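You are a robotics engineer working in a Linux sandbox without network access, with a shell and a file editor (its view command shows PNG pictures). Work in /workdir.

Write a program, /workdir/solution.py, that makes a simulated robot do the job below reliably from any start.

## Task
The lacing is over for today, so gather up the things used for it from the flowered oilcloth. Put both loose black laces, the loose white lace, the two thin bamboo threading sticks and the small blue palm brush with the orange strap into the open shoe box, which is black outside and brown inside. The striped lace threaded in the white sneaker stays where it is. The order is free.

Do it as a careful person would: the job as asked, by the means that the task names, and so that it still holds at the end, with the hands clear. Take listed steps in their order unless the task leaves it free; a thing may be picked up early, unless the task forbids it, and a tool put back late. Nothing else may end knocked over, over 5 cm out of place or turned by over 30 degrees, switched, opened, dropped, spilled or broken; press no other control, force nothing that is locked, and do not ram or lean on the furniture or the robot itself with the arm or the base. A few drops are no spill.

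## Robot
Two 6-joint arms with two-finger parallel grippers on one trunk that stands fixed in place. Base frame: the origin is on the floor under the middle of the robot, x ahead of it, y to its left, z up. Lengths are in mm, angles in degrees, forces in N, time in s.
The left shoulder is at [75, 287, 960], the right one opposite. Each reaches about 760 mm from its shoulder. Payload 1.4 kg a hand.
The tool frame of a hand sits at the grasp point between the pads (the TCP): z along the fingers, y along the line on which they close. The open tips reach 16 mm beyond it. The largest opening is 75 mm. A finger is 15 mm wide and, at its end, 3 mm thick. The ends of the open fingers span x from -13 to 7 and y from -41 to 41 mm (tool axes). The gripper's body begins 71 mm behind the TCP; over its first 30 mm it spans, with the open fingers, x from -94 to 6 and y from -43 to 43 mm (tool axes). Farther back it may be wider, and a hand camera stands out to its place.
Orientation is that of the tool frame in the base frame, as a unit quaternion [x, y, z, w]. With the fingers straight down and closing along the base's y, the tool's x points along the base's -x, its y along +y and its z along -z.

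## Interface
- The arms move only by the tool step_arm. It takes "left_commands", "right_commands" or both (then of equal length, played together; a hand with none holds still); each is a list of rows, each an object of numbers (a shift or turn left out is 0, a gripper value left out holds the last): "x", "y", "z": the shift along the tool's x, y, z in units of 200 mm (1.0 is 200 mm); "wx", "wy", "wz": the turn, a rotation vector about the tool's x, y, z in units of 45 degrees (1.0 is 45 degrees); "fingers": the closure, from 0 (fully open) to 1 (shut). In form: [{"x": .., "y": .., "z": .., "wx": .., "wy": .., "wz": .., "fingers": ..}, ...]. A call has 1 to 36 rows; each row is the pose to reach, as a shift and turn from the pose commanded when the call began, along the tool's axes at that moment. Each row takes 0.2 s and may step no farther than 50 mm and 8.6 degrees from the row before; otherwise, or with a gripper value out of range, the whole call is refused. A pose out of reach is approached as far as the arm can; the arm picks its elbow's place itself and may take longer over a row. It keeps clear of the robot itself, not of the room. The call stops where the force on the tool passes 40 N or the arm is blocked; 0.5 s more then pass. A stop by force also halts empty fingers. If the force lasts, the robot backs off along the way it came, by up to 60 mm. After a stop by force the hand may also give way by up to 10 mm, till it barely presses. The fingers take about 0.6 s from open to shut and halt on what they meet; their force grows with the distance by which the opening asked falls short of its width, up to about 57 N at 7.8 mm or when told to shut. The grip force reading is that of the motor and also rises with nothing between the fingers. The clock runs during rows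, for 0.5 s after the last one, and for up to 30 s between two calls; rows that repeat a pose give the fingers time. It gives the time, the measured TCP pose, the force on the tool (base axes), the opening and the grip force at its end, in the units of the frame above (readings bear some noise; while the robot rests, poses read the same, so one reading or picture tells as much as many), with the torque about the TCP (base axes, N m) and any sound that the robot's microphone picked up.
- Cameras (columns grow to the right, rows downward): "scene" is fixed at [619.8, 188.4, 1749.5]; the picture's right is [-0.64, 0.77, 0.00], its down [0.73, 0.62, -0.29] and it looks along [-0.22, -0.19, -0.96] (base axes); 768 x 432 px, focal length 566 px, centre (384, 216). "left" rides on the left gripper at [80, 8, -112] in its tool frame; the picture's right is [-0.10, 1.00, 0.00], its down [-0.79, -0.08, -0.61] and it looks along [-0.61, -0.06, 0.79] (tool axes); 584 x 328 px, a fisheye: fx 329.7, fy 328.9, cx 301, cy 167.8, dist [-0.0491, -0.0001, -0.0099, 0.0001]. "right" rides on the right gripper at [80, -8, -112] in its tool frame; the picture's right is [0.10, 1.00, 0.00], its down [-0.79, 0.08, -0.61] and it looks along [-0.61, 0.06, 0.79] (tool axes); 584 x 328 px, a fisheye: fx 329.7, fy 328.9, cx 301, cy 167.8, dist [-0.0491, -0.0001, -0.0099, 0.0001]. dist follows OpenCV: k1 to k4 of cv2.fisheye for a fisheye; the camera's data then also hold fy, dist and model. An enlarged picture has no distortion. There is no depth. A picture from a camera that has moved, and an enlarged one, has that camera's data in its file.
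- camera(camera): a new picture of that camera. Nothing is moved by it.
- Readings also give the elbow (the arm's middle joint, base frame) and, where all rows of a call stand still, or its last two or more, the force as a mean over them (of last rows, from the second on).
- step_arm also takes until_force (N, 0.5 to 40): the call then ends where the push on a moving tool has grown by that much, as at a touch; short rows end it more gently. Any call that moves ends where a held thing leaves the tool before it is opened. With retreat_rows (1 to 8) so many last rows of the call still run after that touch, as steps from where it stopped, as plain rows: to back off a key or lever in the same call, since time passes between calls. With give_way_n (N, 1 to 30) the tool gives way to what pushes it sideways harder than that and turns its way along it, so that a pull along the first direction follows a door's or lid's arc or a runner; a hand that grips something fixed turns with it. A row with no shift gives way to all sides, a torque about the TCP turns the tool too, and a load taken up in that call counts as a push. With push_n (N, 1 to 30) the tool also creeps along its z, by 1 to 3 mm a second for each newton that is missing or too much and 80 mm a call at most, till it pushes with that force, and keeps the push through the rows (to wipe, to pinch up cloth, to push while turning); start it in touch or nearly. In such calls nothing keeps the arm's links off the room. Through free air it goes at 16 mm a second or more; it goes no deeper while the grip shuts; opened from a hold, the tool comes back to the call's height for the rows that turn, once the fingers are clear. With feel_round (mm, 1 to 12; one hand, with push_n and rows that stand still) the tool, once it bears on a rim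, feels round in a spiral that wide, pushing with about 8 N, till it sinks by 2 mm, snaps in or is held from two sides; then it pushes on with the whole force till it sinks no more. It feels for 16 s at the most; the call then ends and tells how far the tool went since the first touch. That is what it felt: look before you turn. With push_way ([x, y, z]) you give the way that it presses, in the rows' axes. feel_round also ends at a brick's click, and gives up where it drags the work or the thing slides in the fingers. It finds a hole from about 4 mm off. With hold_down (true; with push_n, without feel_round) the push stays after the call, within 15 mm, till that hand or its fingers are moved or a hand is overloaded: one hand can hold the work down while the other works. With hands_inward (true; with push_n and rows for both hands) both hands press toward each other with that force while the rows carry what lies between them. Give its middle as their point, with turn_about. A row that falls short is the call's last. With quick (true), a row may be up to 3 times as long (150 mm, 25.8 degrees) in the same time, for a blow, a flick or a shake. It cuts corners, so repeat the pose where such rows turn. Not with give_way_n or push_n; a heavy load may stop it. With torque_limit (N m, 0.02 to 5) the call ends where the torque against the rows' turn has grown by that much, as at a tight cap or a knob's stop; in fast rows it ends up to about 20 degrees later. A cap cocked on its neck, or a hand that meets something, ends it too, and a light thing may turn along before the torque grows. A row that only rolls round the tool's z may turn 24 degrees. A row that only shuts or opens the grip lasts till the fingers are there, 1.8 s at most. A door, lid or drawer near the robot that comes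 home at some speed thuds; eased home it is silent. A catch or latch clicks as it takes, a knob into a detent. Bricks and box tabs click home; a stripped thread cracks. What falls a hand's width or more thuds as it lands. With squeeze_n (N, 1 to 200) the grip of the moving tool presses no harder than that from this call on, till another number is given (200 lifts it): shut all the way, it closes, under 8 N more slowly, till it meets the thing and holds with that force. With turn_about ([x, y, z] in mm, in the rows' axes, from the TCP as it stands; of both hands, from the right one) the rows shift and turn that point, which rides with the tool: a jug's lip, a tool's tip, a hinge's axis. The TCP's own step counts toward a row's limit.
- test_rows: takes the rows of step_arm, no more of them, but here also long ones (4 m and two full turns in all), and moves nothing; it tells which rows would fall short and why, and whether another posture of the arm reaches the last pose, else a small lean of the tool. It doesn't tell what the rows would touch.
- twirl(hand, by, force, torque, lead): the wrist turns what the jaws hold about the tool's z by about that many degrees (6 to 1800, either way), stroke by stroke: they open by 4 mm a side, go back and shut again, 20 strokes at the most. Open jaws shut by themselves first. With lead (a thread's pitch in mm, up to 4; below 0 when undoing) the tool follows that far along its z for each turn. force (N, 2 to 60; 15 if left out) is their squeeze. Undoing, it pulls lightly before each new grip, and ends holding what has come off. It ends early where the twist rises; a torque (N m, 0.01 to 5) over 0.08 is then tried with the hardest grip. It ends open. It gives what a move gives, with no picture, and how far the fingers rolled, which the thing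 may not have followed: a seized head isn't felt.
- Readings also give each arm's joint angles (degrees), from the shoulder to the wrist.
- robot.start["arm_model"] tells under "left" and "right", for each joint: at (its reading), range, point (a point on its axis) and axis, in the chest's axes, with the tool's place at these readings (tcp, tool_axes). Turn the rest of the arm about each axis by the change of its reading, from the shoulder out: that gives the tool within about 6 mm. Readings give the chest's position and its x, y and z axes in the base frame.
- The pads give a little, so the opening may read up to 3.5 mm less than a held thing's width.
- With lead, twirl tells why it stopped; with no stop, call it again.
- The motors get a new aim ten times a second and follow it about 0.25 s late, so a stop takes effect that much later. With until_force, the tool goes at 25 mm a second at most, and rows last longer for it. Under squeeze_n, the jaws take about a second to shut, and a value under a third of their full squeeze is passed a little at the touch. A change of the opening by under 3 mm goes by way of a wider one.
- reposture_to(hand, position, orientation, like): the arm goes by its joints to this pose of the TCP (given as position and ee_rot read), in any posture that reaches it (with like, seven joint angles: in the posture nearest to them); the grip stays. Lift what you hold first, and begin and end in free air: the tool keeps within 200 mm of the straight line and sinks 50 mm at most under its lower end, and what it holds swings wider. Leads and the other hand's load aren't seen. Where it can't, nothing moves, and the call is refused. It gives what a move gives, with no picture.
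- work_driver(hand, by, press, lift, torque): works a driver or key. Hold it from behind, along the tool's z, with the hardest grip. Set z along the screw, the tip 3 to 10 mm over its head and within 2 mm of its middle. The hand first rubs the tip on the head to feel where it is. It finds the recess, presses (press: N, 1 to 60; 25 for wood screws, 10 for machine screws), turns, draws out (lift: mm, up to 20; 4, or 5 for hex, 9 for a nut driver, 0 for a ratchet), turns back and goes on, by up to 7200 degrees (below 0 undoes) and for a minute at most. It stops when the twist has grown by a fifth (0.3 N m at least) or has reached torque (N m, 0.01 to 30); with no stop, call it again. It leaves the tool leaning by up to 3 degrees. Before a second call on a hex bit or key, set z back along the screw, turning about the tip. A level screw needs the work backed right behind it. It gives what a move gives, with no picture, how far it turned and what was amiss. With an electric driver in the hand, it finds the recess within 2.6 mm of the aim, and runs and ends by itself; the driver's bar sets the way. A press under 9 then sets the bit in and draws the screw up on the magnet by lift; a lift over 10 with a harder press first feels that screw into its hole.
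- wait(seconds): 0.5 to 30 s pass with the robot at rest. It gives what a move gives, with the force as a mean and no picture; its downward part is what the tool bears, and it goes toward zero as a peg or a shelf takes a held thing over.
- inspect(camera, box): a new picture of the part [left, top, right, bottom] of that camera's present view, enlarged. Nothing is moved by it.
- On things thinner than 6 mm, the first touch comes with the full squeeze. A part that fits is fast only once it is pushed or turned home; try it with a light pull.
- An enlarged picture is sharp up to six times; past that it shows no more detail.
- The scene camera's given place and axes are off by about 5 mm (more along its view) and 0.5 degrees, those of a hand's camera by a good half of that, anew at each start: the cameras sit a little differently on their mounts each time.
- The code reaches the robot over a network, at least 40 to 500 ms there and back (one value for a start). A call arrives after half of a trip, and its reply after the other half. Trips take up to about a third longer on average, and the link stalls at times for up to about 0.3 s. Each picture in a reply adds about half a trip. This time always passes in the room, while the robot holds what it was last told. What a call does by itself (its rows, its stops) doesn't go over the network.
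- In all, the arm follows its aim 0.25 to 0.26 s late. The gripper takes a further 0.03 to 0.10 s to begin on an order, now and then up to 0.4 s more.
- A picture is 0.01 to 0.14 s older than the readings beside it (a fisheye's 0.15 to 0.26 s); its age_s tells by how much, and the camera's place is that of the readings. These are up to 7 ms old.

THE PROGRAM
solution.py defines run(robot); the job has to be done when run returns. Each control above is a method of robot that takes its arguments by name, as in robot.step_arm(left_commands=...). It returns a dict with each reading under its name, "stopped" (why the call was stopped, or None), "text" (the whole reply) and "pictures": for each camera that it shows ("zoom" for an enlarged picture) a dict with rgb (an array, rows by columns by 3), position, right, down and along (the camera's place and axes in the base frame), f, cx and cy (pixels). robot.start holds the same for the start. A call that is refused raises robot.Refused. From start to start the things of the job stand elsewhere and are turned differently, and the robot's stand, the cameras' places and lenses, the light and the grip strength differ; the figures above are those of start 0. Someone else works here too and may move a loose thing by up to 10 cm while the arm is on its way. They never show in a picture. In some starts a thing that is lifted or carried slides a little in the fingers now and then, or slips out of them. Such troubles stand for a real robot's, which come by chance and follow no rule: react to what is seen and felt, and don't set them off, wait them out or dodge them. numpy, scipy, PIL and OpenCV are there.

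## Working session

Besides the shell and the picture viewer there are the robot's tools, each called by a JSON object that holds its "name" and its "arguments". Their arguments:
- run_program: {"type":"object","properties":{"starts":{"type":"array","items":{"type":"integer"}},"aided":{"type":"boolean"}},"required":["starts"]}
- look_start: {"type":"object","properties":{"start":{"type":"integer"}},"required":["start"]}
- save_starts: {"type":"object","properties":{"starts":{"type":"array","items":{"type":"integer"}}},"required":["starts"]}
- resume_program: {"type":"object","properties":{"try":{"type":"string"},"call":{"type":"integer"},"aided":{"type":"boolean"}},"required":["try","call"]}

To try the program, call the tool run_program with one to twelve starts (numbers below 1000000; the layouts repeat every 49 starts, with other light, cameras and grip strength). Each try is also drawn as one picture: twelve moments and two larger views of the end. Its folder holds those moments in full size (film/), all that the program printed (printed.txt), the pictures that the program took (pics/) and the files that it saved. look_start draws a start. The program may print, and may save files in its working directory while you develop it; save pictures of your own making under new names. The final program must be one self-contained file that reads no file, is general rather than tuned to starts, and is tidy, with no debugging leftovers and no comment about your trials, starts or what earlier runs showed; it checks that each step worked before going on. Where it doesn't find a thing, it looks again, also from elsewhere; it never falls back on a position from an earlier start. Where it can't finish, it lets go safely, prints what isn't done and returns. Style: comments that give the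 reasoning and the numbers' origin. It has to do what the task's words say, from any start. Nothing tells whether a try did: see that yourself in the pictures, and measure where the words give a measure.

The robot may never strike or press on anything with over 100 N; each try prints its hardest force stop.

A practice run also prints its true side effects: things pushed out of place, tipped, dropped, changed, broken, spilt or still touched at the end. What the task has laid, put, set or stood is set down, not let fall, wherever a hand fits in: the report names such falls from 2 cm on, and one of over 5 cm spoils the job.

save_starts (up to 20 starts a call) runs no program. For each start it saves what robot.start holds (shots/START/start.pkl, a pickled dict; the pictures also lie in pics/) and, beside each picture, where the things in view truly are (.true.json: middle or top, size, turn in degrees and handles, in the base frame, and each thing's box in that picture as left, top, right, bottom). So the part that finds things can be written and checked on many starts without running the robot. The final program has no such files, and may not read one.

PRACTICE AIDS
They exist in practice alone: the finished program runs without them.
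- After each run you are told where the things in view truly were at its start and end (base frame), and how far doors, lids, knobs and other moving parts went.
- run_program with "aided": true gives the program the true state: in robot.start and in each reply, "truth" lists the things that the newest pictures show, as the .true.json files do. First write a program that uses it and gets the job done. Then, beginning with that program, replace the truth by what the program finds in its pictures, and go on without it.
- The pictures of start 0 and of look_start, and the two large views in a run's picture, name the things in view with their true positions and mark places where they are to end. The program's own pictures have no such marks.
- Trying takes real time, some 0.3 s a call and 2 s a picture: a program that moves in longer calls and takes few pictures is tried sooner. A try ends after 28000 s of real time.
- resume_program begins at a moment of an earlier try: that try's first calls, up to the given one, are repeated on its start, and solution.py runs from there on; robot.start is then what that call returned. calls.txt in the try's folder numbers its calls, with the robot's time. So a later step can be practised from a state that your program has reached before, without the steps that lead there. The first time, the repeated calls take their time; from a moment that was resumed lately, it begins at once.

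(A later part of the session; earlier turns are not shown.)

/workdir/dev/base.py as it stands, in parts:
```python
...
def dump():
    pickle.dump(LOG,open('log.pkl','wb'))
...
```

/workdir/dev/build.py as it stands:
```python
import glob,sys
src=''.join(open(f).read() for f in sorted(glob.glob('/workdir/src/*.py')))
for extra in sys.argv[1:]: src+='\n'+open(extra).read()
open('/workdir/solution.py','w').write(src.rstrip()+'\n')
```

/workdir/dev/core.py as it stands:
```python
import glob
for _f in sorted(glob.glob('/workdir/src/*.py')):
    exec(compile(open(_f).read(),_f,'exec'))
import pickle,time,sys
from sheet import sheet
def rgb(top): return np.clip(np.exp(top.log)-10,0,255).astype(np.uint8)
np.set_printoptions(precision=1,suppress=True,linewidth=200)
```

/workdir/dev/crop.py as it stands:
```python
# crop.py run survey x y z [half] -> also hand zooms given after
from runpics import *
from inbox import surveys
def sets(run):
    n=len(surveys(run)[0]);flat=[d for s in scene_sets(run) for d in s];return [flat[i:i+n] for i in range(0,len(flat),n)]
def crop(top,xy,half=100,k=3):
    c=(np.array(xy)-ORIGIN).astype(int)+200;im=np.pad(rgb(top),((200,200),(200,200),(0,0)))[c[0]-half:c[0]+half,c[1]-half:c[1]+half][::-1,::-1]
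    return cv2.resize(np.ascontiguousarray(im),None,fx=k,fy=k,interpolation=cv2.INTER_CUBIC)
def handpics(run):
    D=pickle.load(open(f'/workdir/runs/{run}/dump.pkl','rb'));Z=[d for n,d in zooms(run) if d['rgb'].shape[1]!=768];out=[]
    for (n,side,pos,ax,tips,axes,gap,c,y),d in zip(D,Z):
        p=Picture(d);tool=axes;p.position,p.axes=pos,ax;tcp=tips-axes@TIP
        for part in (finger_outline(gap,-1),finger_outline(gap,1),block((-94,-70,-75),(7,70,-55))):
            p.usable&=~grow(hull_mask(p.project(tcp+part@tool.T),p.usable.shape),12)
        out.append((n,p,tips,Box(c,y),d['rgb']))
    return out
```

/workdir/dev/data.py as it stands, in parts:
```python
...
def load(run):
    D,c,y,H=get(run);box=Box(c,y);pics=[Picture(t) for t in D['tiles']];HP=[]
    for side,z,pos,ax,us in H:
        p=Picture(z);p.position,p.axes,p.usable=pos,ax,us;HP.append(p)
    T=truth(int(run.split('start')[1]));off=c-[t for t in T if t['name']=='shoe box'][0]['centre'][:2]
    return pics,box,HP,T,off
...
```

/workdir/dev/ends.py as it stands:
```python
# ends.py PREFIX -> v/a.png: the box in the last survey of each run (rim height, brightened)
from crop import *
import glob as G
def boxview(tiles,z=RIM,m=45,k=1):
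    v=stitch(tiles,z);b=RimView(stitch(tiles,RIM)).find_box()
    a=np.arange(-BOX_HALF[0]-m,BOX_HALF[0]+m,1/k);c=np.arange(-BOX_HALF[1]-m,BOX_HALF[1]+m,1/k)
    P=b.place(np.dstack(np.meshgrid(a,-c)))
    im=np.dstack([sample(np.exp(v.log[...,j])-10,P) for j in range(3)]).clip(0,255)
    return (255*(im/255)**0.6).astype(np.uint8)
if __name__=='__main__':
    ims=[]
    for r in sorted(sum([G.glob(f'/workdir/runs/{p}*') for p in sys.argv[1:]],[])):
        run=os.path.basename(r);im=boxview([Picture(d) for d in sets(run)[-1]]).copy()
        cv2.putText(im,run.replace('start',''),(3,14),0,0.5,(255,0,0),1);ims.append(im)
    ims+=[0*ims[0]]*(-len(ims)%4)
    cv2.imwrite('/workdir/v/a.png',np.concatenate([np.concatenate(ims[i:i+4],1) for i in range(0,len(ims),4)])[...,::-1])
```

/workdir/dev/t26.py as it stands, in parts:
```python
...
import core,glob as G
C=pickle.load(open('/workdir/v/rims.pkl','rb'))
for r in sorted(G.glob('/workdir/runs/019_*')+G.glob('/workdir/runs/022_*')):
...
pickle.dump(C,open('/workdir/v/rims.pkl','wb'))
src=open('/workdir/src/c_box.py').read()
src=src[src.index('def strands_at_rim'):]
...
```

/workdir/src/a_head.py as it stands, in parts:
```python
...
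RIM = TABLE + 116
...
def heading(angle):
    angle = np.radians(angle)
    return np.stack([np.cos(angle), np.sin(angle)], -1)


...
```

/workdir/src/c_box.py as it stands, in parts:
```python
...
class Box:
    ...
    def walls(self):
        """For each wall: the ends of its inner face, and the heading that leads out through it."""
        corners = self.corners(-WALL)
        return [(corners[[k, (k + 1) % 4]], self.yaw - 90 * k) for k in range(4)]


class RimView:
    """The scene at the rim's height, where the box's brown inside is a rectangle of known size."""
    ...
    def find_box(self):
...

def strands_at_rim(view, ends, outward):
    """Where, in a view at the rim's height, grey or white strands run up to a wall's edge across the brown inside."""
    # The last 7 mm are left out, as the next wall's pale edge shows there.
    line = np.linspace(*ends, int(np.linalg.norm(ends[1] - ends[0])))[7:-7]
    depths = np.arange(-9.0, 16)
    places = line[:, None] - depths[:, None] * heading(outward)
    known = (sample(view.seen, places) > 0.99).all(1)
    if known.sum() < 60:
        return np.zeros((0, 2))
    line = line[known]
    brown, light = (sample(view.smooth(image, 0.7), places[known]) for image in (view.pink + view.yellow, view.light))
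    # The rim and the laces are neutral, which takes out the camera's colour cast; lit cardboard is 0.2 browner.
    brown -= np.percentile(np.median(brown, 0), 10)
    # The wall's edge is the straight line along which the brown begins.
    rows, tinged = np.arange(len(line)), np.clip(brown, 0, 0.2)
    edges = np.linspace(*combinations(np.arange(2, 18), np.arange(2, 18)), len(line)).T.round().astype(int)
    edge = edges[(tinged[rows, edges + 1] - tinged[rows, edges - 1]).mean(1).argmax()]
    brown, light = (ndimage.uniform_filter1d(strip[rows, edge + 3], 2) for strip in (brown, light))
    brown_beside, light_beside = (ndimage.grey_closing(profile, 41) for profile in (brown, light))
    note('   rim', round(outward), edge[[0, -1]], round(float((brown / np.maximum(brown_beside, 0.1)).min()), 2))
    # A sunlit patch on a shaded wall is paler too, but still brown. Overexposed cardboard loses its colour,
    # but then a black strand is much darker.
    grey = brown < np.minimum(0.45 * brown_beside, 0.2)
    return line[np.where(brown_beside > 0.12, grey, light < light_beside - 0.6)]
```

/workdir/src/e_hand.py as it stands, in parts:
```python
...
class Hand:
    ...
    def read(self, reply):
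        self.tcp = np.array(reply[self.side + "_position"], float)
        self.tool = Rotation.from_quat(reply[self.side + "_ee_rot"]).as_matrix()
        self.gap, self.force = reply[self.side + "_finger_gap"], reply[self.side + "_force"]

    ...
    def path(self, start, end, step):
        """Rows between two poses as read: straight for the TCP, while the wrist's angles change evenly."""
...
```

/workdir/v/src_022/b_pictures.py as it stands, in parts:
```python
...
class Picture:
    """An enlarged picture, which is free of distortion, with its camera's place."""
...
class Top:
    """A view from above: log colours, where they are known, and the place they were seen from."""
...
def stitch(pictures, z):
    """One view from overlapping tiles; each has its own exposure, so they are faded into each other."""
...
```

View /workdir/v/a.png

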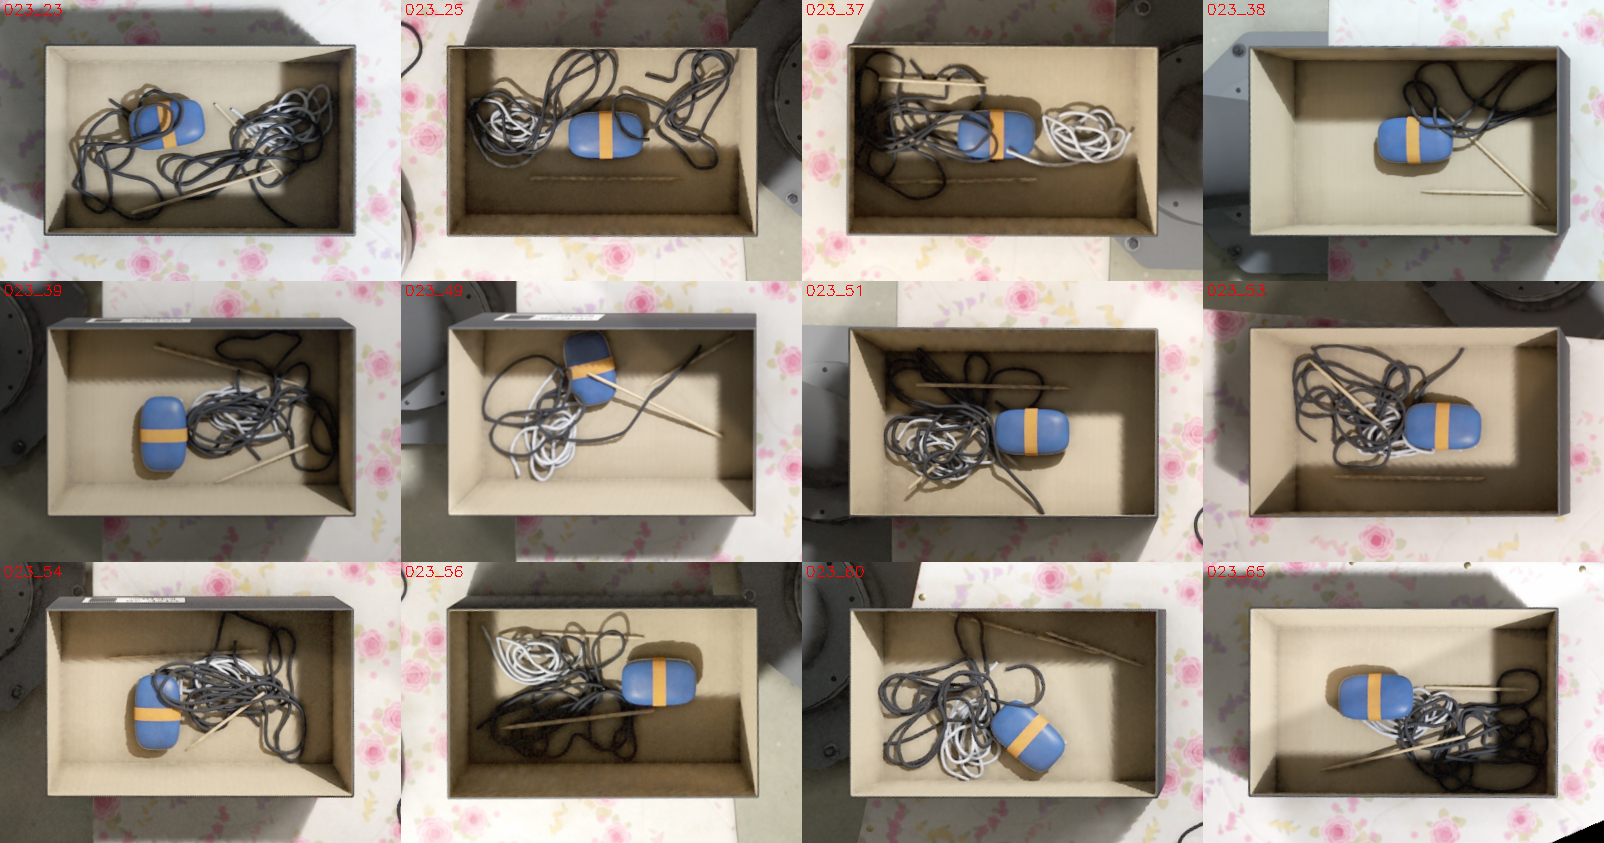

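{"name": "run_program", "arguments": {"starts": [38,49,50,52,55,57,58,59,61,62,63,64]}}

```text
start 38: the program ran to its end; ended at 606 s after 368 calls; force stops 0; side effects: none; picture: runs/024_start38/film.png
truly, at the start (base frame, mm): black lace middle [370.0, 271.0, 725.0]; shoe box middle [415.0, 10.0, 778.0], turned 180.0 degrees; black lace middle [495.0, 275.0, 725.0]; bamboo lacing stick middle [389.0, -171.0, 722.0], turned -162.0 degrees; short bamboo stick middle [380.0, 156.0, 722.0], turned -141.0 degrees; white lace middle [369.0, -253.0, 727.0]; blue palm brush middle [538.0, -277.0, 734.0], turned 105.0 degrees
truly, at the end (base frame, mm): black lace middle [488.0, 32.0, 734.0]; shoe box middle [415.0, 7.0, 778.0], turned 179.0 degrees; black lace middle [503.0, 5.0, 739.0]; bamboo lacing stick middle [477.0, -49.0, 738.0], turned -26.0 degrees; short bamboo stick middle [418.0, 44.0, 740.0], turned 73.0 degrees; white lace middle [454.0, -6.0, 738.0]; blue palm brush middle [374.0, -1.0, 738.0], turned -11.0 degrees
All six things are in the box.

start 49: the program ran to its end; ended at 611 s after 388 calls; force stops 0; side effects: none; picture: runs/024_start49/film.png
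truly, at the start (base frame, mm): black lace middle [420.0, 271.0, 725.0]; shoe box middle [465.0, 10.0, 778.0], turned -180.0 degrees; black lace middle [545.0, 275.0, 725.0]; bamboo lacing stick middle [514.0, -224.0, 722.0], turned 94.0 degrees; short bamboo stick middle [419.0, 143.0, 722.0], turned 23.0 degrees; white lace middle [419.0, -252.0, 727.0]; blue palm brush middle [603.0, -239.0, 735.0], turned 65.0 degrees
truly, at the end (base frame, mm): black lace middle [553.0, 33.0, 733.0]; shoe box middle [464.0, 13.0, 778.0], turned 180.0 degrees; black lace middle [530.0, 47.0, 735.0]; bamboo lacing stick middle [508.0, 14.0, 726.0], turned 125.0 degrees; short bamboo stick middle [400.0, -40.0, 726.0], turned 15.0 degrees; white lace middle [573.0, 1.0, 730.0]; blue palm brush middle [434.0, 49.0, 738.0], turned 105.0 degrees
All six things are in the box.

start 50: the program ran to its end; ended at 650 s after 399 calls; force stops 0; side effects: none; picture: runs/024_start50/film.png
truly, at the start (base frame, mm): black lace middle [370.0, 221.0, 725.0]; shoe box middle [386.0, -42.0, 778.0], turned -87.0 degrees; black lace middle [495.0, 225.0, 725.0]; bamboo lacing stick middle [410.0, -215.0, 722.0], turned -180.0 degrees; short bamboo stick middle [369.0, 148.0, 722.0], turned -1.0 degrees; white lace middle [369.0, -302.0, 727.0]; blue palm brush middle [542.0, -198.0, 734.0], turned -66.0 degrees
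truly, at the end (base frame, mm): black lace middle [368.0, 39.0, 732.0]; shoe box middle [386.0, -42.0, 778.0], turned -87.0 degrees; black lace middle [385.0, 28.0, 736.0]; bamboo lacing stick middle [358.0, -13.0, 749.0], turned -93.0 degrees; short bamboo stick middle [443.0, -29.0, 729.0], turned -69.0 degrees; white lace middle [374.0, -16.0, 731.0]; blue palm brush middle [390.0, -118.0, 738.0], turned 92.0 degrees
Trying again: the fingers missed the lace over the rim.
All six things are in the box.

start 52: the program ran to its end; ended at 659 s after 398 calls; force stops 0; side effects: none; picture: runs/024_start52/film.png
truly, at the start (base frame, mm): black lace middle [420.0, 221.0, 725.0]; shoe box middle [453.0, -42.0, 778.0], turned 88.0 degrees; black lace middle [545.0, 225.0, 725.0]; bamboo lacing stick middle [410.0, -256.0, 722.0], turned 4.0 degrees; short bamboo stick middle [430.0, 125.0, 722.0], turned -180.0 degrees; white lace middle [419.0, -302.0, 727.0]; blue palm brush middle [616.0, -187.0, 735.0], turned -85.0 degrees
truly, at the end (base frame, mm): black lace middle [488.0, 41.0, 731.0]; shoe box middle [454.0, -47.0, 778.0], turned 88.0 degrees; black lace middle [460.0, 20.0, 737.0]; bamboo lacing stick middle [425.0, -26.0, 736.0], turned -61.0 degrees; short bamboo stick middle [487.0, 15.0, 734.0], turned 47.0 degrees; white lace middle [454.0, -78.0, 731.0]; blue palm brush middle [479.0, -145.0, 742.0], turned 112.0 degrees
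All six things are in the box.

start 55: the program ran to its end; ended at 585 s after 355 calls; force stops 0; side effects: none; picture: runs/024_start55/film.png
truly, at the start (base frame, mm): black lace middle [370.0, 271.0, 725.0]; shoe box middle [428.0, 15.0, 778.0], turned -162.0 degrees; black lace middle [495.0, 275.0, 725.0]; bamboo lacing stick middle [456.0, -177.0, 722.0], turned 6.0 degrees; short bamboo stick middle [412.0, 168.0, 722.0], turned 175.0 degrees; white lace middle [369.0, -253.0, 727.0]; blue palm brush middle [462.0, -255.0, 734.0], turned 83.0 degrees
truly, at the end (base frame, mm): black lace middle [501.0, 31.0, 730.0]; shoe box middle [428.0, 15.0, 778.0], turned -162.0 degrees; black lace middle [472.0, 55.0, 736.0]; bamboo lacing stick middle [405.0, -9.0, 726.0], turned 17.0 degrees; short bamboo stick middle [475.0, 61.0, 734.0], turned -166.0 degrees; white lace middle [412.0, 63.0, 732.0]; blue palm brush middle [370.0, 30.0, 742.0], turned -73.0 degrees
Trying again: the bamboo stick has been moved.
All six things are in the box.

start 57: the program ran to its end; ended at 573 s after 363 calls; force stops 0; side effects: none; picture: runs/024_start57/film.png
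truly, at the start (base frame, mm): black lace middle [420.0, 271.0, 725.0]; shoe box middle [505.0, 27.0, 778.0], turned 177.0 degrees; black lace middle [545.0, 275.0, 725.0]; bamboo lacing stick middle [523.0, -121.0, 722.0], turned 11.0 degrees; short bamboo stick middle [430.0, 175.0, 722.0], turned -180.0 degrees; white lace middle [419.0, -253.0, 727.0]; blue palm brush middle [571.0, -226.0, 734.0], turned -104.0 degrees
truly, at the end (base frame, mm): black lace middle [594.0, 41.0, 733.0]; shoe box middle [505.0, 27.0, 778.0], turned 177.0 degrees; black lace middle [576.0, 53.0, 739.0]; bamboo lacing stick middle [533.0, 106.0, 726.0], turned 5.0 degrees; short bamboo stick middle [434.0, 66.0, 726.0], turned 148.0 degrees; white lace middle [586.0, 52.0, 731.0]; blue palm brush middle [501.0, -3.0, 738.0], turned 146.0 degrees
Trying again: no hand can get at the lace over the rim.
All six things are in the box.

start 58: the program ran to its end; ended at 608 s after 343 calls; force stops 0; side effects: none; picture: runs/024_start58/film.png
truly, at the start (base frame, mm): black lace middle [420.0, 221.0, 725.0]; shoe box middle [498.0, -70.0, 778.0], turned -1.0 degrees; black lace middle [545.0, 225.0, 725.0]; bamboo lacing stick middle [422.0, -189.0, 722.0], turned 11.0 degrees; short bamboo stick middle [386.0, 109.0, 722.0], turned 150.0 degrees; white lace middle [419.0, -303.0, 727.0]; blue palm brush middle [509.0, -348.0, 734.0], turned -73.0 degrees
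truly, at the end (base frame, mm): black lace middle [539.0, -57.0, 729.0]; shoe box middle [498.0, -70.0, 778.0], turned -1.0 degrees; black lace middle [552.0, -84.0, 733.0]; bamboo lacing stick middle [533.0, -136.0, 726.0], turned -17.0 degrees; short bamboo stick middle [473.0, -59.0, 726.0], turned 60.0 degrees; white lace middle [393.0, -81.0, 731.0]; blue palm brush middle [412.0, -63.0, 748.0], turned 179.0 degrees
All six things are in the box.

start 59: the program ran to its end; ended at 539 s after 333 calls; force stops 0; side effects: none; picture: runs/024_start59/film.png
truly, at the start (base frame, mm): black lace middle [420.0, 271.0, 725.0]; shoe box middle [504.0, -13.0, 778.0], turned 6.0 degrees; black lace middle [545.0, 275.0, 725.0]; bamboo lacing stick middle [464.0, -150.0, 722.0], turned -5.0 degrees; short bamboo stick middle [460.0, 155.0, 722.0], turned -20.0 degrees; white lace middle [419.0, -253.0, 727.0]; blue palm brush middle [493.0, -255.0, 734.0], turned -85.0 degrees
truly, at the end (base frame, mm): black lace middle [595.0, 17.0, 731.0]; shoe box middle [504.0, -13.0, 778.0], turned 6.0 degrees; black lace middle [555.0, 28.0, 734.0]; bamboo lacing stick middle [477.0, 4.0, 726.0], turned -31.0 degrees; short bamboo stick middle [510.0, -63.0, 726.0], turned 4.0 degrees; white lace middle [391.0, -17.0, 731.0]; blue palm brush middle [433.0, -46.0, 745.0], turned -85.0 degrees
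All six things are in the box.

start 61: the program ran to its end; ended at 674 s after 375 calls; force stops 0; side effects: none; picture: runs/024_start61/film.png
truly, at the start (base frame, mm): black lace middle [320.0, 321.0, 725.0]; shoe box middle [393.0, 44.0, 778.0], turned 177.0 degrees; black lace middle [445.0, 325.0, 725.0]; bamboo lacing stick middle [339.0, -115.0, 722.0], turned -7.0 degrees; short bamboo stick middle [319.0, 194.0, 722.0], turned 162.0 degrees; white lace middle [319.0, -203.0, 727.0]; blue palm brush middle [508.0, -129.0, 735.0], turned -48.0 degrees
truly, at the end (base frame, mm): black lace middle [462.0, 67.0, 733.0]; shoe box middle [393.0, 44.0, 778.0], turned 177.0 degrees; black lace middle [465.0, 51.0, 740.0]; bamboo lacing stick middle [413.0, 104.0, 730.0], turned -7.0 degrees; short bamboo stick middle [405.0, 0.0, 726.0], turned 163.0 degrees; white lace middle [456.0, 33.0, 731.0]; blue palm brush middle [361.0, 43.0, 738.0], turned -3.0 degrees
Trying again: the fingers missed the bamboo stick.
All six things are in the box.

start 62: the program ran to its end; ended at 889 s after 432 calls; force stops 0; side effects: none; picture: runs/024_start62/film.png
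truly, at the start (base frame, mm): black lace middle [320.0, 221.0, 725.0]; shoe box middle [395.0, -39.0, 778.0], turned 94.0 degrees; black lace middle [445.0, 225.0, 725.0]; bamboo lacing stick middle [360.0, -215.0, 722.0], turned -180.0 degrees; short bamboo stick middle [330.0, 125.0, 722.0], turned -180.0 degrees; white lace middle [319.0, -302.0, 727.0]; blue palm brush middle [421.0, -347.0, 734.0], turned 57.0 degrees
truly, at the end (base frame, mm): black lace middle [398.0, 46.0, 733.0]; shoe box middle [396.0, -41.0, 778.0], turned 94.0 degrees; black lace middle [427.0, 33.0, 735.0]; bamboo lacing stick middle [446.0, 5.0, 737.0], turned -78.0 degrees; short bamboo stick middle [348.0, 28.0, 741.0], turned -72.0 degrees; white lace middle [340.0, 28.0, 730.0]; blue palm brush middle [397.0, -55.0, 738.0], turned 93.0 degrees
All six things are in the box.

start 63: the program ran to its end; ended at 527 s after 334 calls; force stops 0; side effects: none; picture: runs/024_start63/film.png
truly, at the start (base frame, mm): black lace middle [320.0, 221.0, 725.0]; shoe box middle [376.0, -55.0, 778.0], turned -175.0 degrees; black lace middle [445.0, 225.0, 725.0]; bamboo lacing stick middle [381.0, -303.0, 722.0], turned -90.0 degrees; short bamboo stick middle [350.0, 127.0, 722.0], turned 32.0 degrees; white lace middle [319.0, -303.0, 727.0]; blue palm brush middle [487.0, -273.0, 734.0], turned 154.0 degrees
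truly, at the end (base frame, mm): black lace middle [453.0, -80.0, 735.0]; shoe box middle [376.0, -55.0, 778.0], turned -175.0 degrees; black lace middle [446.0, -53.0, 743.0]; bamboo lacing stick middle [429.0, -3.0, 726.0], turned -174.0 degrees; short bamboo stick middle [290.0, -94.0, 726.0], turned 53.0 degrees; white lace middle [457.0, -92.0, 731.0]; blue palm brush middle [365.0, -59.0, 738.0], turned -173.0 degrees
All six things are in the box.

start 64: the program ran to its end; ended at 688 s after 329 calls; force stops 0; side effects: none; picture: runs/024_start64/film.png
truly, at the start (base frame, mm): black lace middle [320.0, 271.0, 725.0]; shoe box middle [383.0, -44.0, 778.0], turned -9.0 degrees; black lace middle [445.0, 275.0, 725.0]; bamboo lacing stick middle [360.0, -165.0, 722.0], turned -180.0 degrees; short bamboo stick middle [358.0, 150.0, 722.0], turned 67.0 degrees; white lace middle [319.0, -253.0, 727.0]; blue palm brush middle [447.0, -231.0, 734.0], turned 166.0 degrees
truly, at the end (base frame, mm): black lace middle [457.0, -32.0, 732.0]; shoe box middle [383.0, -43.0, 778.0], turned -9.0 degrees; black lace middle [470.0, -76.0, 735.0]; bamboo lacing stick middle [437.0, 3.0, 738.0], turned 146.0 degrees; short bamboo stick middle [458.0, -20.0, 737.0], turned -99.0 degrees; white lace middle [433.0, -36.0, 730.0]; blue palm brush middle [352.0, -43.0, 738.0], turned 170.0 degrees
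All six things are in the box.
```

```bash
cd /workdir/dev; python3 ends.py 024; cd ..; for r in 50 57; do echo == $r; grep -n -B8 -A3 'FETCH lace over' runs/024_start$r/trace.txt | grep -v '^[0-9]*.#\|~' | cut -c1-200 | head -24; grep -n tails runs/024_start$r/trace.txt; done
```

```text
== 50
162-SURVEY box [380.9 -32.7] 93.12
163-  things ((black lace [480.3 222. ] 3441 True 0 0) (black lace [353.4 234.4] 2709 True 0 0) (bamboo stick [357.9 154.7] 359 True 117 100.33))
164-   rim 93 [9 9] 0.78
165-   rim 3 [8 8] 0.73
166-   rim -87 [17 16] 0.42
167-   rim -177 [7 7] 0.88
168-  tails ([ 465.9 -180.8])
169:FETCH lace over the rim [ 465.9 -180.8] {hand=right tips=[ 466.6 -192.8  824. ] gap=75 cost=24 yaw=-86.88 pitch=0 lean=0 floor=824} None
168:  tails ([ 465.9 -180.8])
214:  tails ()
298:  tails ()
381:  tails ()
== 57
436-SURVEY box [512.7  31.2] -3.12
437-  things ((black lace [541.5 258.6] 2726 True 0 0))
438-   rim -3 [7 7] 0.78
439-   rim -93 [7 6] 0.86
440-   rim -183 [8 8] 0.89
441-   rim -273 [7 7] 0.31
442-  view [648.  116.4 836. ] -183.12 None
443-  tails ([648.  116.4])
444:FETCH lace over the rim [648.  116.4] None None
445-SETBACK no hand can get at the lace over the rim
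279:  tails ()
443:  tails ([648.  116.4])
465:  tails ()
563:  tails ()
```

View /workdir/v/a.png

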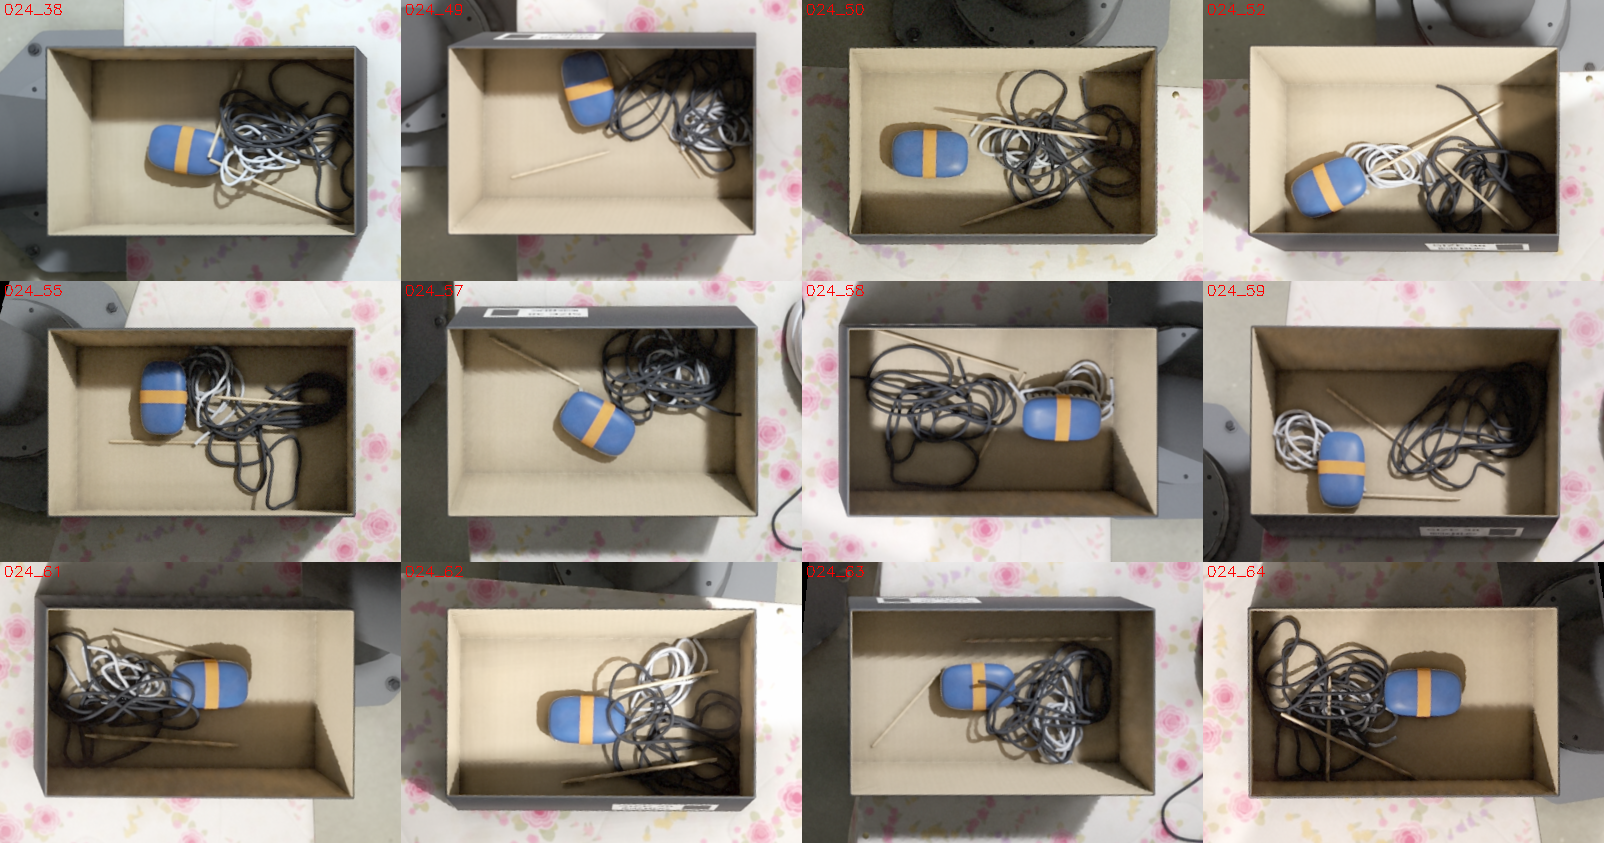

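```bash
cd /workdir/dev; cat > t30.py <<'E'
from crop import *
import core,glob as G
C=pickle.load(open('/workdir/v/rims.pkl','rb'))
for r in sorted(G.glob('/workdir/runs/023_*')+G.glob('/workdir/runs/024_*')):
    run=os.path.basename(r)
    if run in C: continue
    v=stitch([Picture(d) for d in sets(run)[-1]],RIM);b=RimView(v).find_box()
    C[run]=(v.log.astype(np.float16),v.seen,v.eye,b.centre,b.yaw)
for run,k in (('024_start50',2),):
    if run+'_%d'%k in C: continue
    v=stitch([Picture(d) for d in sets(run)[k]],RIM);b=RimView(v).find_box()
    C[run+'_%d'%k]=(v.log.astype(np.float16),v.seen,v.eye,b.centre,b.yaw)
pickle.dump(C,open('/workdir/v/rims.pkl','wb'))
src=open('/workdir/src/c_box.py').read()
src=src[src.index('def strands_at_rim'):]
L=[]
note=lambda *a:L.append(a)
exec(src);old=strands_at_rim
exec(src.replace("edge = edges[(tinged[rows, edges + 1] - tinged[rows, edges - 1]).mean(1).argmax()]","edge = edges[(tinged[rows, edges + 1] - tinged[rows, edges - 1] - 0.004 * np.abs(edges - 8)).mean(1).argmax()]"));new=strands_at_rim
for run,(log,seen,eye,c,y) in C.items():
    v=Top(log.astype(np.float32),seen,eye);b=Box(c,y);out=[]
    for ends,o in b.walls():
        face=(ends[0]-eye[:2])@heading(o)*116/(eye[2]-RIM);L.clear()
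        a,n=old(v,ends,o),new(v,ends,o)
        if L and (len(a)!=len(n) or np.abs(L[0][2]-8).max()>3): out.append('f%d old %d %s new %d %s'%(face,len(a),L[0][2:],len(n),L[1][2:]))
    if out: print(run,' | '.join(out))
E
python3 t30.py | head -40; grep -h '   rim' ../runs/02[234]*/trace.txt | grep -o '\[.*\]' | sort | uniq -c | sort -rn | awk '$1<3' | head -30 | tr '\n' ' '
```

```text
014_start0 f0 old 4 (array([8, 7]), -1.2) new 2 (array([8, 8]), -1.22)
014_start3 f0 old 6 (array([9, 8]), 0.34) new 0 (array([8, 8]), 0.46)
015_start13 f9 old 4 (array([10,  9]), -0.03) new 5 (array([9, 9]), -0.07)
015_start7 f14 old 0 (array([7, 3]), 0.76) new 0 (array([8, 3]), 0.76)
018_start3 f33 old 0 (array([ 8, 12]), 0.86) new 0 (array([7, 7]), 0.82)
019_start22 f4 old 23 (array([12, 14]), -0.38) new 0 (array([10, 10]), 0.51)
022_start22 f4 old 16 (array([13, 14]), -0.5) new 0 (array([10, 10]), 0.69)
023_start56 f18 old 0 (array([7, 4]), 0.89) new 0 (array([7, 4]), 0.89)
024_start50_2 f11 old 2 (array([17, 16]), 0.42) new 0 (array([ 9, 10]), 0.0)
      2 [9 7]       2 [6 9]       2 [6 5]       1 [9 6]       1 [7 5]       1 [5 6]       1 [4 6]       1 [3 6]       1 [17 16]       1 [10 11]       1 [ 7 11]       1 [ 7 10] 
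```

```bash
cd /workdir/dev; sed -i 's/- 0.004 \* np.abs(edges - 8))/- 0.01 * np.maximum(np.abs(edges - 8) - 2, 0))/' t30.py; python3 t30.py | head; cd ..; python3 - <<'E'
def sub(f,a,b):
    s=open(f).read(); assert s.count(a)==1,(f,a,s.count(a)); open(f,'w').write(s.replace(a,b))
sub('src/c_box.py','''    # The wall's edge is the straight line along which the brown begins.
''','''    # The wall's edge is the straight line along which the brown begins, mostly within 2 mm of the strip's 8th mm.
''')
sub('src/c_box.py','''    edge = edges[(tinged[rows, edges + 1] - tinged[rows, edges - 1]).mean(1).argmax()]
''','''    steps = tinged[rows, edges + 1] - tinged[rows, edges - 1] - 0.01 * np.maximum(np.abs(edges - 8) - 2, 0)
    edge = edges[steps.mean(1).argmax()]
''')
E
cd dev; python3 build.py x_log.py
```

```text
015_start7 f14 old 0 (array([7, 3]), 0.76) new 0 (array([8, 3]), 0.76)
018_start3 f33 old 0 (array([ 8, 12]), 0.86) new 0 (array([7, 7]), 0.82)
019_start22 f4 old 23 (array([12, 14]), -0.38) new 0 (array([10, 10]), 0.51)
022_start22 f4 old 16 (array([13, 14]), -0.5) new 0 (array([10, 10]), 0.69)
023_start56 f18 old 0 (array([7, 4]), 0.89) new 0 (array([6, 5]), 0.9)
024_start50_2 f11 old 2 (array([17, 16]), 0.42) new 0 (array([10, 10]), 0.04)
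```

{"name": "run_program", "arguments": {"starts": [66,67,68,69,70,71,72,73,74,75,76,77]}}

```text
start 66: the program ran to its end; ended at 661 s after 375 calls; force stops 0; side effects: none; picture: runs/025_start66/film.png
truly, at the start (base frame, mm): black lace middle [420.0, 271.0, 725.0]; shoe box middle [465.0, 10.0, 778.0], turned 180.0 degrees; black lace middle [545.0, 275.0, 725.0]; bamboo lacing stick middle [590.0, -157.0, 722.0], turned 161.0 degrees; short bamboo stick middle [438.0, 184.0, 722.0], turned 6.0 degrees; white lace middle [419.0, -253.0, 727.0]; blue palm brush middle [656.0, -255.0, 734.0], turned -68.0 degrees
truly, at the end (base frame, mm): black lace middle [518.0, 34.0, 729.0]; shoe box middle [465.0, 10.0, 778.0], turned -180.0 degrees; black lace middle [544.0, 31.0, 733.0]; bamboo lacing stick middle [484.0, -5.0, 726.0], turned 168.0 degrees; short bamboo stick middle [476.0, 47.0, 729.0], turned -151.0 degrees; white lace middle [373.0, -40.0, 732.0]; blue palm brush middle [430.0, -32.0, 742.0], turned -98.0 degrees
All six things are in the box.

start 67: the program ran to its end; ended at 640 s after 354 calls; force stops 0; side effects: none; picture: runs/025_start67/film.png
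truly, at the start (base frame, mm): black lace middle [370.0, 221.0, 725.0]; shoe box middle [439.0, -47.0, 778.0], turned -173.0 degrees; black lace middle [495.0, 225.0, 725.0]; bamboo lacing stick middle [458.0, -314.0, 722.0], turned 94.0 degrees; short bamboo stick middle [350.0, 92.0, 722.0], turned -168.0 degrees; white lace middle [369.0, -303.0, 727.0]; blue palm brush middle [559.0, -327.0, 734.0], turned 102.0 degrees
truly, at the end (base frame, mm): black lace middle [532.0, -18.0, 734.0]; shoe box middle [439.0, -47.0, 778.0], turned -173.0 degrees; black lace middle [528.0, -14.0, 745.0]; bamboo lacing stick middle [509.0, -66.0, 726.0], turned 146.0 degrees; short bamboo stick middle [349.0, -82.0, 726.0], turned -121.0 degrees; white lace middle [545.0, -39.0, 731.0]; blue palm brush middle [425.0, -53.0, 738.0], turned 9.0 degrees
All six things are in the box.

start 68: the program ran to its end; ended at 702 s after 350 calls; force stops 0; side effects: none; picture: runs/025_start68/film.png
truly, at the start (base frame, mm): black lace middle [320.0, 271.0, 725.0]; shoe box middle [368.0, 4.0, 778.0], turned -8.0 degrees; black lace middle [445.0, 275.0, 725.0]; bamboo lacing stick middle [324.0, -147.0, 722.0], turned 1.0 degrees; short bamboo stick middle [315.0, 188.0, 722.0], turned -25.0 degrees; white lace middle [319.0, -253.0, 727.0]; blue palm brush middle [413.0, -206.0, 734.0], turned 157.0 degrees
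truly, at the end (base frame, mm): black lace middle [306.0, 41.0, 735.0]; shoe box middle [368.0, 4.0, 778.0], turned -8.0 degrees; black lace middle [290.0, 22.0, 735.0]; bamboo lacing stick middle [319.0, 48.0, 741.0], turned 139.0 degrees; short bamboo stick middle [291.0, -56.0, 726.0], turned -12.0 degrees; white lace middle [470.0, -27.0, 733.0]; blue palm brush middle [397.0, 1.0, 738.0], turned 172.0 degrees
All six things are in the box.

start 69: the program ran to its end; ended at 649 s after 372 calls; force stops 0; side effects: none; picture: runs/025_start69/film.png
truly, at the start (base frame, mm): black lace middle [370.0, 221.0, 725.0]; shoe box middle [455.0, -66.0, 778.0], turned -8.0 degrees; black lace middle [495.0, 225.0, 725.0]; bamboo lacing stick middle [410.0, -215.0, 722.0], turned -180.0 degrees; short bamboo stick middle [338.0, 137.0, 722.0], turned 160.0 degrees; white lace middle [369.0, -302.0, 727.0]; blue palm brush middle [465.0, -341.0, 734.0], turned 149.0 degrees
truly, at the end (base frame, mm): black lace middle [551.0, -46.0, 732.0]; shoe box middle [456.0, -58.0, 778.0], turned -8.0 degrees; black lace middle [544.0, -78.0, 736.0]; bamboo lacing stick middle [495.0, -130.0, 729.0], turned -26.0 degrees; short bamboo stick middle [532.0, -32.0, 730.0], turned 3.0 degrees; white lace middle [536.0, -83.0, 730.0]; blue palm brush middle [427.0, -53.0, 738.0], turned 172.0 degrees
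Trying again: the fingers missed the bamboo stick.
All six things are in the box.

start 70: the program ran to its end; ended at 803 s after 408 calls; force stops 0; side effects: none; picture: runs/025_start70/film.png
truly, at the start (base frame, mm): black lace middle [370.0, 271.0, 725.0]; shoe box middle [396.0, -1.0, 778.0], turned -87.0 degrees; black lace middle [495.0, 275.0, 725.0]; bamboo lacing stick middle [423.0, -184.0, 722.0], turned -177.0 degrees; short bamboo stick middle [380.0, 175.0, 722.0], turned -180.0 degrees; white lace middle [369.0, -253.0, 727.0]; blue palm brush middle [538.0, -272.0, 734.0], turned -49.0 degrees
truly, at the end (base frame, mm): black lace middle [408.0, 74.0, 733.0]; shoe box middle [396.0, -1.0, 778.0], turned -87.0 degrees; black lace middle [356.0, 53.0, 736.0]; bamboo lacing stick middle [449.0, 29.0, 731.0], turned -74.0 degrees; short bamboo stick middle [378.0, -100.0, 726.0], turned -137.0 degrees; white lace middle [362.0, 91.0, 730.0]; blue palm brush middle [398.0, -16.0, 738.0], turned -85.0 degrees
All six things are in the box.

start 71: the program ran to its end; ended at 616 s after 403 calls; force stops 0; side effects: none; picture: runs/025_start71/film.png
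truly, at the start (base frame, mm): black lace middle [370.0, 271.0, 725.0]; shoe box middle [458.0, 17.0, 778.0], turned -180.0 degrees; black lace middle [495.0, 275.0, 725.0]; bamboo lacing stick middle [486.0, -147.0, 722.0], turned 21.0 degrees; short bamboo stick middle [345.0, 144.0, 722.0], turned 178.0 degrees; white lace middle [369.0, -253.0, 727.0]; blue palm brush middle [522.0, -268.0, 734.0], turned -1.0 degrees
truly, at the end (base frame, mm): black lace middle [520.0, 20.0, 734.0]; shoe box middle [458.0, 17.0, 778.0], turned -180.0 degrees; black lace middle [534.0, 3.0, 740.0]; bamboo lacing stick middle [495.0, 77.0, 726.0], turned -4.0 degrees; short bamboo stick middle [366.0, -14.0, 737.0], turned -134.0 degrees; white lace middle [531.0, 13.0, 730.0]; blue palm brush middle [442.0, 18.0, 738.0], turned 0.0 degrees
Trying again: the fingers did not reach the cloth beside the bamboo stick.
All six things are in the box.

start 72: the program ran to its end; ended at 754 s after 404 calls; force stops 0; side effects: none; picture: runs/025_start72/film.png
truly, at the start (base frame, mm): black lace middle [420.0, 271.0, 725.0]; shoe box middle [532.0, -4.0, 778.0], turned 89.0 degrees; black lace middle [545.0, 275.0, 725.0]; bamboo lacing stick middle [469.0, -182.0, 722.0], turned -2.0 degrees; short bamboo stick middle [388.0, 108.0, 722.0], turned 76.0 degrees; white lace middle [419.0, -252.0, 727.0]; blue palm brush middle [557.0, -246.0, 734.0], turned 165.0 degrees
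truly, at the end (base frame, mm): black lace middle [511.0, -89.0, 729.0]; shoe box middle [532.0, -4.0, 778.0], turned 89.0 degrees; black lace middle [515.0, -69.0, 736.0]; bamboo lacing stick middle [490.0, -36.0, 739.0], turned -65.0 degrees; short bamboo stick middle [561.0, -75.0, 726.0], turned -108.0 degrees; white lace middle [582.0, -96.0, 734.0]; blue palm brush middle [531.0, 27.0, 738.0], turned -105.0 degrees
Trying again: the blue palm brush has been moved.
All six things are in the box.

start 73: the program ran to its end; ended at 549 s after 343 calls; force stops 0; side effects: none; picture: runs/025_start73/film.png
truly, at the start (base frame, mm): black lace middle [320.0, 221.0, 725.0]; shoe box middle [377.0, -42.0, 778.0], turned -166.0 degrees; black lace middle [445.0, 225.0, 725.0]; bamboo lacing stick middle [360.0, -215.0, 722.0], turned -180.0 degrees; short bamboo stick middle [374.0, 114.0, 722.0], turned -172.0 degrees; white lace middle [319.0, -302.0, 727.0]; blue palm brush middle [559.0, -342.0, 735.0], turned -165.0 degrees
truly, at the end (base frame, mm): black lace middle [295.0, -70.0, 733.0]; shoe box middle [377.0, -42.0, 778.0], turned -166.0 degrees; black lace middle [301.0, -54.0, 737.0]; bamboo lacing stick middle [345.0, -116.0, 726.0], turned -149.0 degrees; short bamboo stick middle [462.0, 13.0, 726.0], turned 59.0 degrees; white lace middle [278.0, -87.0, 731.0]; blue palm brush middle [390.0, -38.0, 738.0], turned -167.0 degrees
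All six things are in the box.

start 74: the program ran to its end; ended at 796 s after 394 calls; force stops 0; side effects: none; picture: runs/025_start74/film.png
truly, at the start (base frame, mm): black lace middle [370.0, 271.0, 725.0]; shoe box middle [447.0, -25.0, 778.0], turned -5.0 degrees; black lace middle [495.0, 275.0, 725.0]; bamboo lacing stick middle [410.0, -165.0, 722.0], turned -180.0 degrees; short bamboo stick middle [388.0, 159.0, 722.0], turned -173.0 degrees; white lace middle [369.0, -252.0, 727.0]; blue palm brush middle [530.0, -284.0, 734.0], turned 5.0 degrees
truly, at the end (base frame, mm): black lace middle [536.0, -17.0, 733.0]; shoe box middle [447.0, -25.0, 778.0], turned -5.0 degrees; black lace middle [549.0, -17.0, 741.0]; bamboo lacing stick middle [417.0, 25.0, 726.0], turned 175.0 degrees; short bamboo stick middle [351.0, -49.0, 726.0], turned -140.0 degrees; white lace middle [543.0, -37.0, 730.0]; blue palm brush middle [444.0, -25.0, 738.0], turned -3.0 degrees
Trying again: the fingers missed the bamboo stick.
All six things are in the box.

start 75: the program ran to its end; ended at 677 s after 364 calls; force stops 0; side effects: none; picture: runs/025_start75/film.png
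truly, at the start (base frame, mm): black lace middle [370.0, 271.0, 725.0]; shoe box middle [415.0, 10.0, 778.0], turned -180.0 degrees; black lace middle [495.0, 275.0, 725.0]; bamboo lacing stick middle [462.0, -119.0, 722.0], turned -9.0 degrees; short bamboo stick middle [389.0, 198.0, 722.0], turned 13.0 degrees; white lace middle [369.0, -252.0, 727.0]; blue palm brush middle [482.0, -287.0, 734.0], turned -62.0 degrees
truly, at the end (base frame, mm): black lace middle [506.0, 55.0, 729.0]; shoe box middle [415.0, 10.0, 778.0], turned -180.0 degrees; black lace middle [493.0, 39.0, 735.0]; bamboo lacing stick middle [476.0, -25.0, 743.0], turned 149.0 degrees; short bamboo stick middle [509.0, 35.0, 737.0], turned -136.0 degrees; white lace middle [347.0, -46.0, 736.0]; blue palm brush middle [401.0, 10.0, 738.0], turned -179.0 degrees
All six things are in the box.

start 76: the program ran to its end; ended at 674 s after 344 calls; force stops 0; side effects: none; picture: runs/025_start76/film.png
truly, at the start (base frame, mm): black lace middle [370.0, 271.0, 725.0]; shoe box middle [454.0, -44.0, 778.0], turned -171.0 degrees; black lace middle [495.0, 275.0, 725.0]; bamboo lacing stick middle [409.0, -199.0, 722.0], turned 7.0 degrees; short bamboo stick middle [385.0, 185.0, 722.0], turned 25.0 degrees; white lace middle [369.0, -253.0, 727.0]; blue palm brush middle [575.0, -281.0, 735.0], turned -136.0 degrees
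truly, at the end (base frame, mm): black lace middle [384.0, -87.0, 732.0]; shoe box middle [454.0, -44.0, 778.0], turned -172.0 degrees; black lace middle [378.0, -73.0, 742.0]; bamboo lacing stick middle [391.0, -15.0, 739.0], turned -30.0 degrees; short bamboo stick middle [381.0, -89.0, 748.0], turned 49.0 degrees; white lace middle [366.0, -45.0, 731.0]; blue palm brush middle [483.0, -32.0, 738.0], turned -171.0 degrees
All six things are in the box.

start 77: the program ran to its end; ended at 567 s after 349 calls; force stops 0; side effects: none; picture: runs/025_start77/film.png
truly, at the start (base frame, mm): black lace middle [370.0, 221.0, 725.0]; shoe box middle [439.0, 7.0, 778.0], turned -173.0 degrees; black lace middle [495.0, 225.0, 725.0]; bamboo lacing stick middle [404.0, -169.0, 722.0], turned -175.0 degrees; short bamboo stick middle [380.0, 125.0, 722.0], turned -180.0 degrees; white lace middle [369.0, -303.0, 727.0]; blue palm brush middle [463.0, -267.0, 734.0], turned -72.0 degrees
truly, at the end (base frame, mm): black lace middle [497.0, 26.0, 732.0]; shoe box middle [439.0, 7.0, 778.0], turned -173.0 degrees; black lace middle [532.0, 10.0, 736.0]; bamboo lacing stick middle [482.0, 64.0, 726.0], turned 171.0 degrees; short bamboo stick middle [516.0, -23.0, 739.0], turned -173.0 degrees; white lace middle [527.0, -25.0, 730.0]; blue palm brush middle [411.0, -4.0, 738.0], turned -172.0 degrees
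All six things are in the box.
```

```bash
cd /workdir/dev; python3 ends.py 025; cd ..; for r in 025_start69 025_start71 025_start74 024_start61; do echo == $r; grep -n -B12 'SETBACK the fingers' runs/$r/trace.txt | grep  'down\|SETBACK\|squeeze' | cut -c1-170 | head -5; grep  'FETCH bamboo' runs/$r/trace.txt | cut -c1-250; done
```

```text
== 025_start69
202-  down True [342.3 127.7 726.4] [342.1 128.  720. ] 726.31
203-# 138 t=218.5 l 5 d [0. 0. 0.] -> (347 122.5 736) F (-0.2 0.1 2.6) gap 0 0 {squeeze_n=20}
205-# 139 t=219.8 l 2 d [0. 0. 0.] -> (348.3 125 736.1) F (-0.7 1.5 2.4) gap 18 0 {squeeze_n=200}
206:SETBACK the fingers missed the bamboo stick
FETCH bamboo stick [ 410.4 -222. ] {hand=right tips=[ 410.4 -222.   720. ] gap=18 cost=0 yaw=0.16 pitch=0 lean=0 floor=720} None
FETCH bamboo stick [342.1 128. ] {hand=left tips=[342.1 128.  720. ] gap=18 cost=0 yaw=340.2 pitch=0 lean=0 floor=720} None
FETCH bamboo stick [351.4 156.8] {hand=left tips=[351.4 156.8 720. ] gap=18 cost=0 yaw=344.89 pitch=0 lean=0 floor=720} None
== 025_start71
471-  down True [323.3 126.9 745.3] [324.  127.4 720. ] 740.25
472:SETBACK the fingers did not reach the cloth beside the bamboo stick
FETCH bamboo stick [ 490.7 -160.3] {hand=right tips=[ 490.7 -160.3  720. ] gap=18 cost=14 yaw=21.76 pitch=20 lean=0 floor=722.05} None
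FETCH bamboo stick [348.  126.9] {hand=right tips=[324.  127.4 720. ] gap=18 cost=63 yaw=178.71 pitch=-30 lean=10 floor=725.04} None
FETCH bamboo stick [348.2 126.9] None ({hand=left tips=[347.9 112.9 720. ] gap=0 cost=27.5 yaw=-1.29 pitch=0 lean=-27.5 floor=721.39} [ 1.2 52. ])
FETCH bamboo stick [354.4 168.2] {hand=left tips=[354.4 168.2 720. ] gap=18 cost=0 yaw=351.29 pitch=0 lean=0 floor=720} None
== 025_start74
128-  down True [ 411.6 -159.5  719.2] [ 412.6 -159.2  720. ] 717.57
129-# 90 t=172.8 r 5 d [0. 0. 0.] -> (414.1 -171.8 736.3) F (-3.3 -0.5 3.6) gap 0.7 0.1 {squeeze_n=20}
131-# 91 t=174.4 r 2 d [0. 0. 0.] -> (414.9 -166.5 737.3) F (-2.1 0.3 4.5) gap 17.6 0.1 {squeeze_n=200}
132:SETBACK the fingers missed the bamboo stick
FETCH bamboo stick [ 412.6 -159.2] {hand=right tips=[ 412.6 -159.2  720. ] gap=18 cost=22.5 yaw=0.11 pitch=0 lean=7.5 floor=721.57} None
FETCH bamboo stick [ 462.7 -186.9] {hand=right tips=[ 462.7 -186.9  720. ] gap=18 cost=0 yaw=0.35 pitch=0 lean=0 floor=720} None
FETCH bamboo stick [390.  162.8] {hand=left tips=[390.  162.8 720. ] gap=18 cost=0 yaw=7.6 pitch=0 lean=0 floor=720} None
== 024_start61
127-  down True [ 339.1 -106.1  713.8] [ 340.9 -105.4  720. ] 713.5
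128-# 89 t=148.7 r 5 d [0. 0. 0.] -> (335.9 -107.1 736) F (-3.1 -1.5 5.2) gap 0 0.1 {squeeze_n=20}
130-# 90 t=150.0 r 2 d [0. 0. 0.] -> (337.6 -104.5 736) F (-1.9 -1.1 5) gap 17.9 0 {squeeze_n=200}
131:SETBACK the fingers missed the bamboo stick
FETCH bamboo stick [ 340.9 -105.4] {hand=right tips=[ 340.9 -105.4  720. ] gap=18 cost=0 yaw=352.82 pitch=0 lean=0 floor=720} None
FETCH bamboo stick [337.3 198. ] {hand=left tips=[337.3 198.  720. ] gap=18 cost=35.5 yaw=340.96 pitch=40 lean=-2.5 floor=724.38} None
FETCH bamboo stick [420.8 -75.4] {hand=right tips=[432.7 -76.9 720. ] gap=18 cost=47 yaw=-7.18 pitch=-5 lean=12.5 floor=723.11} None
```

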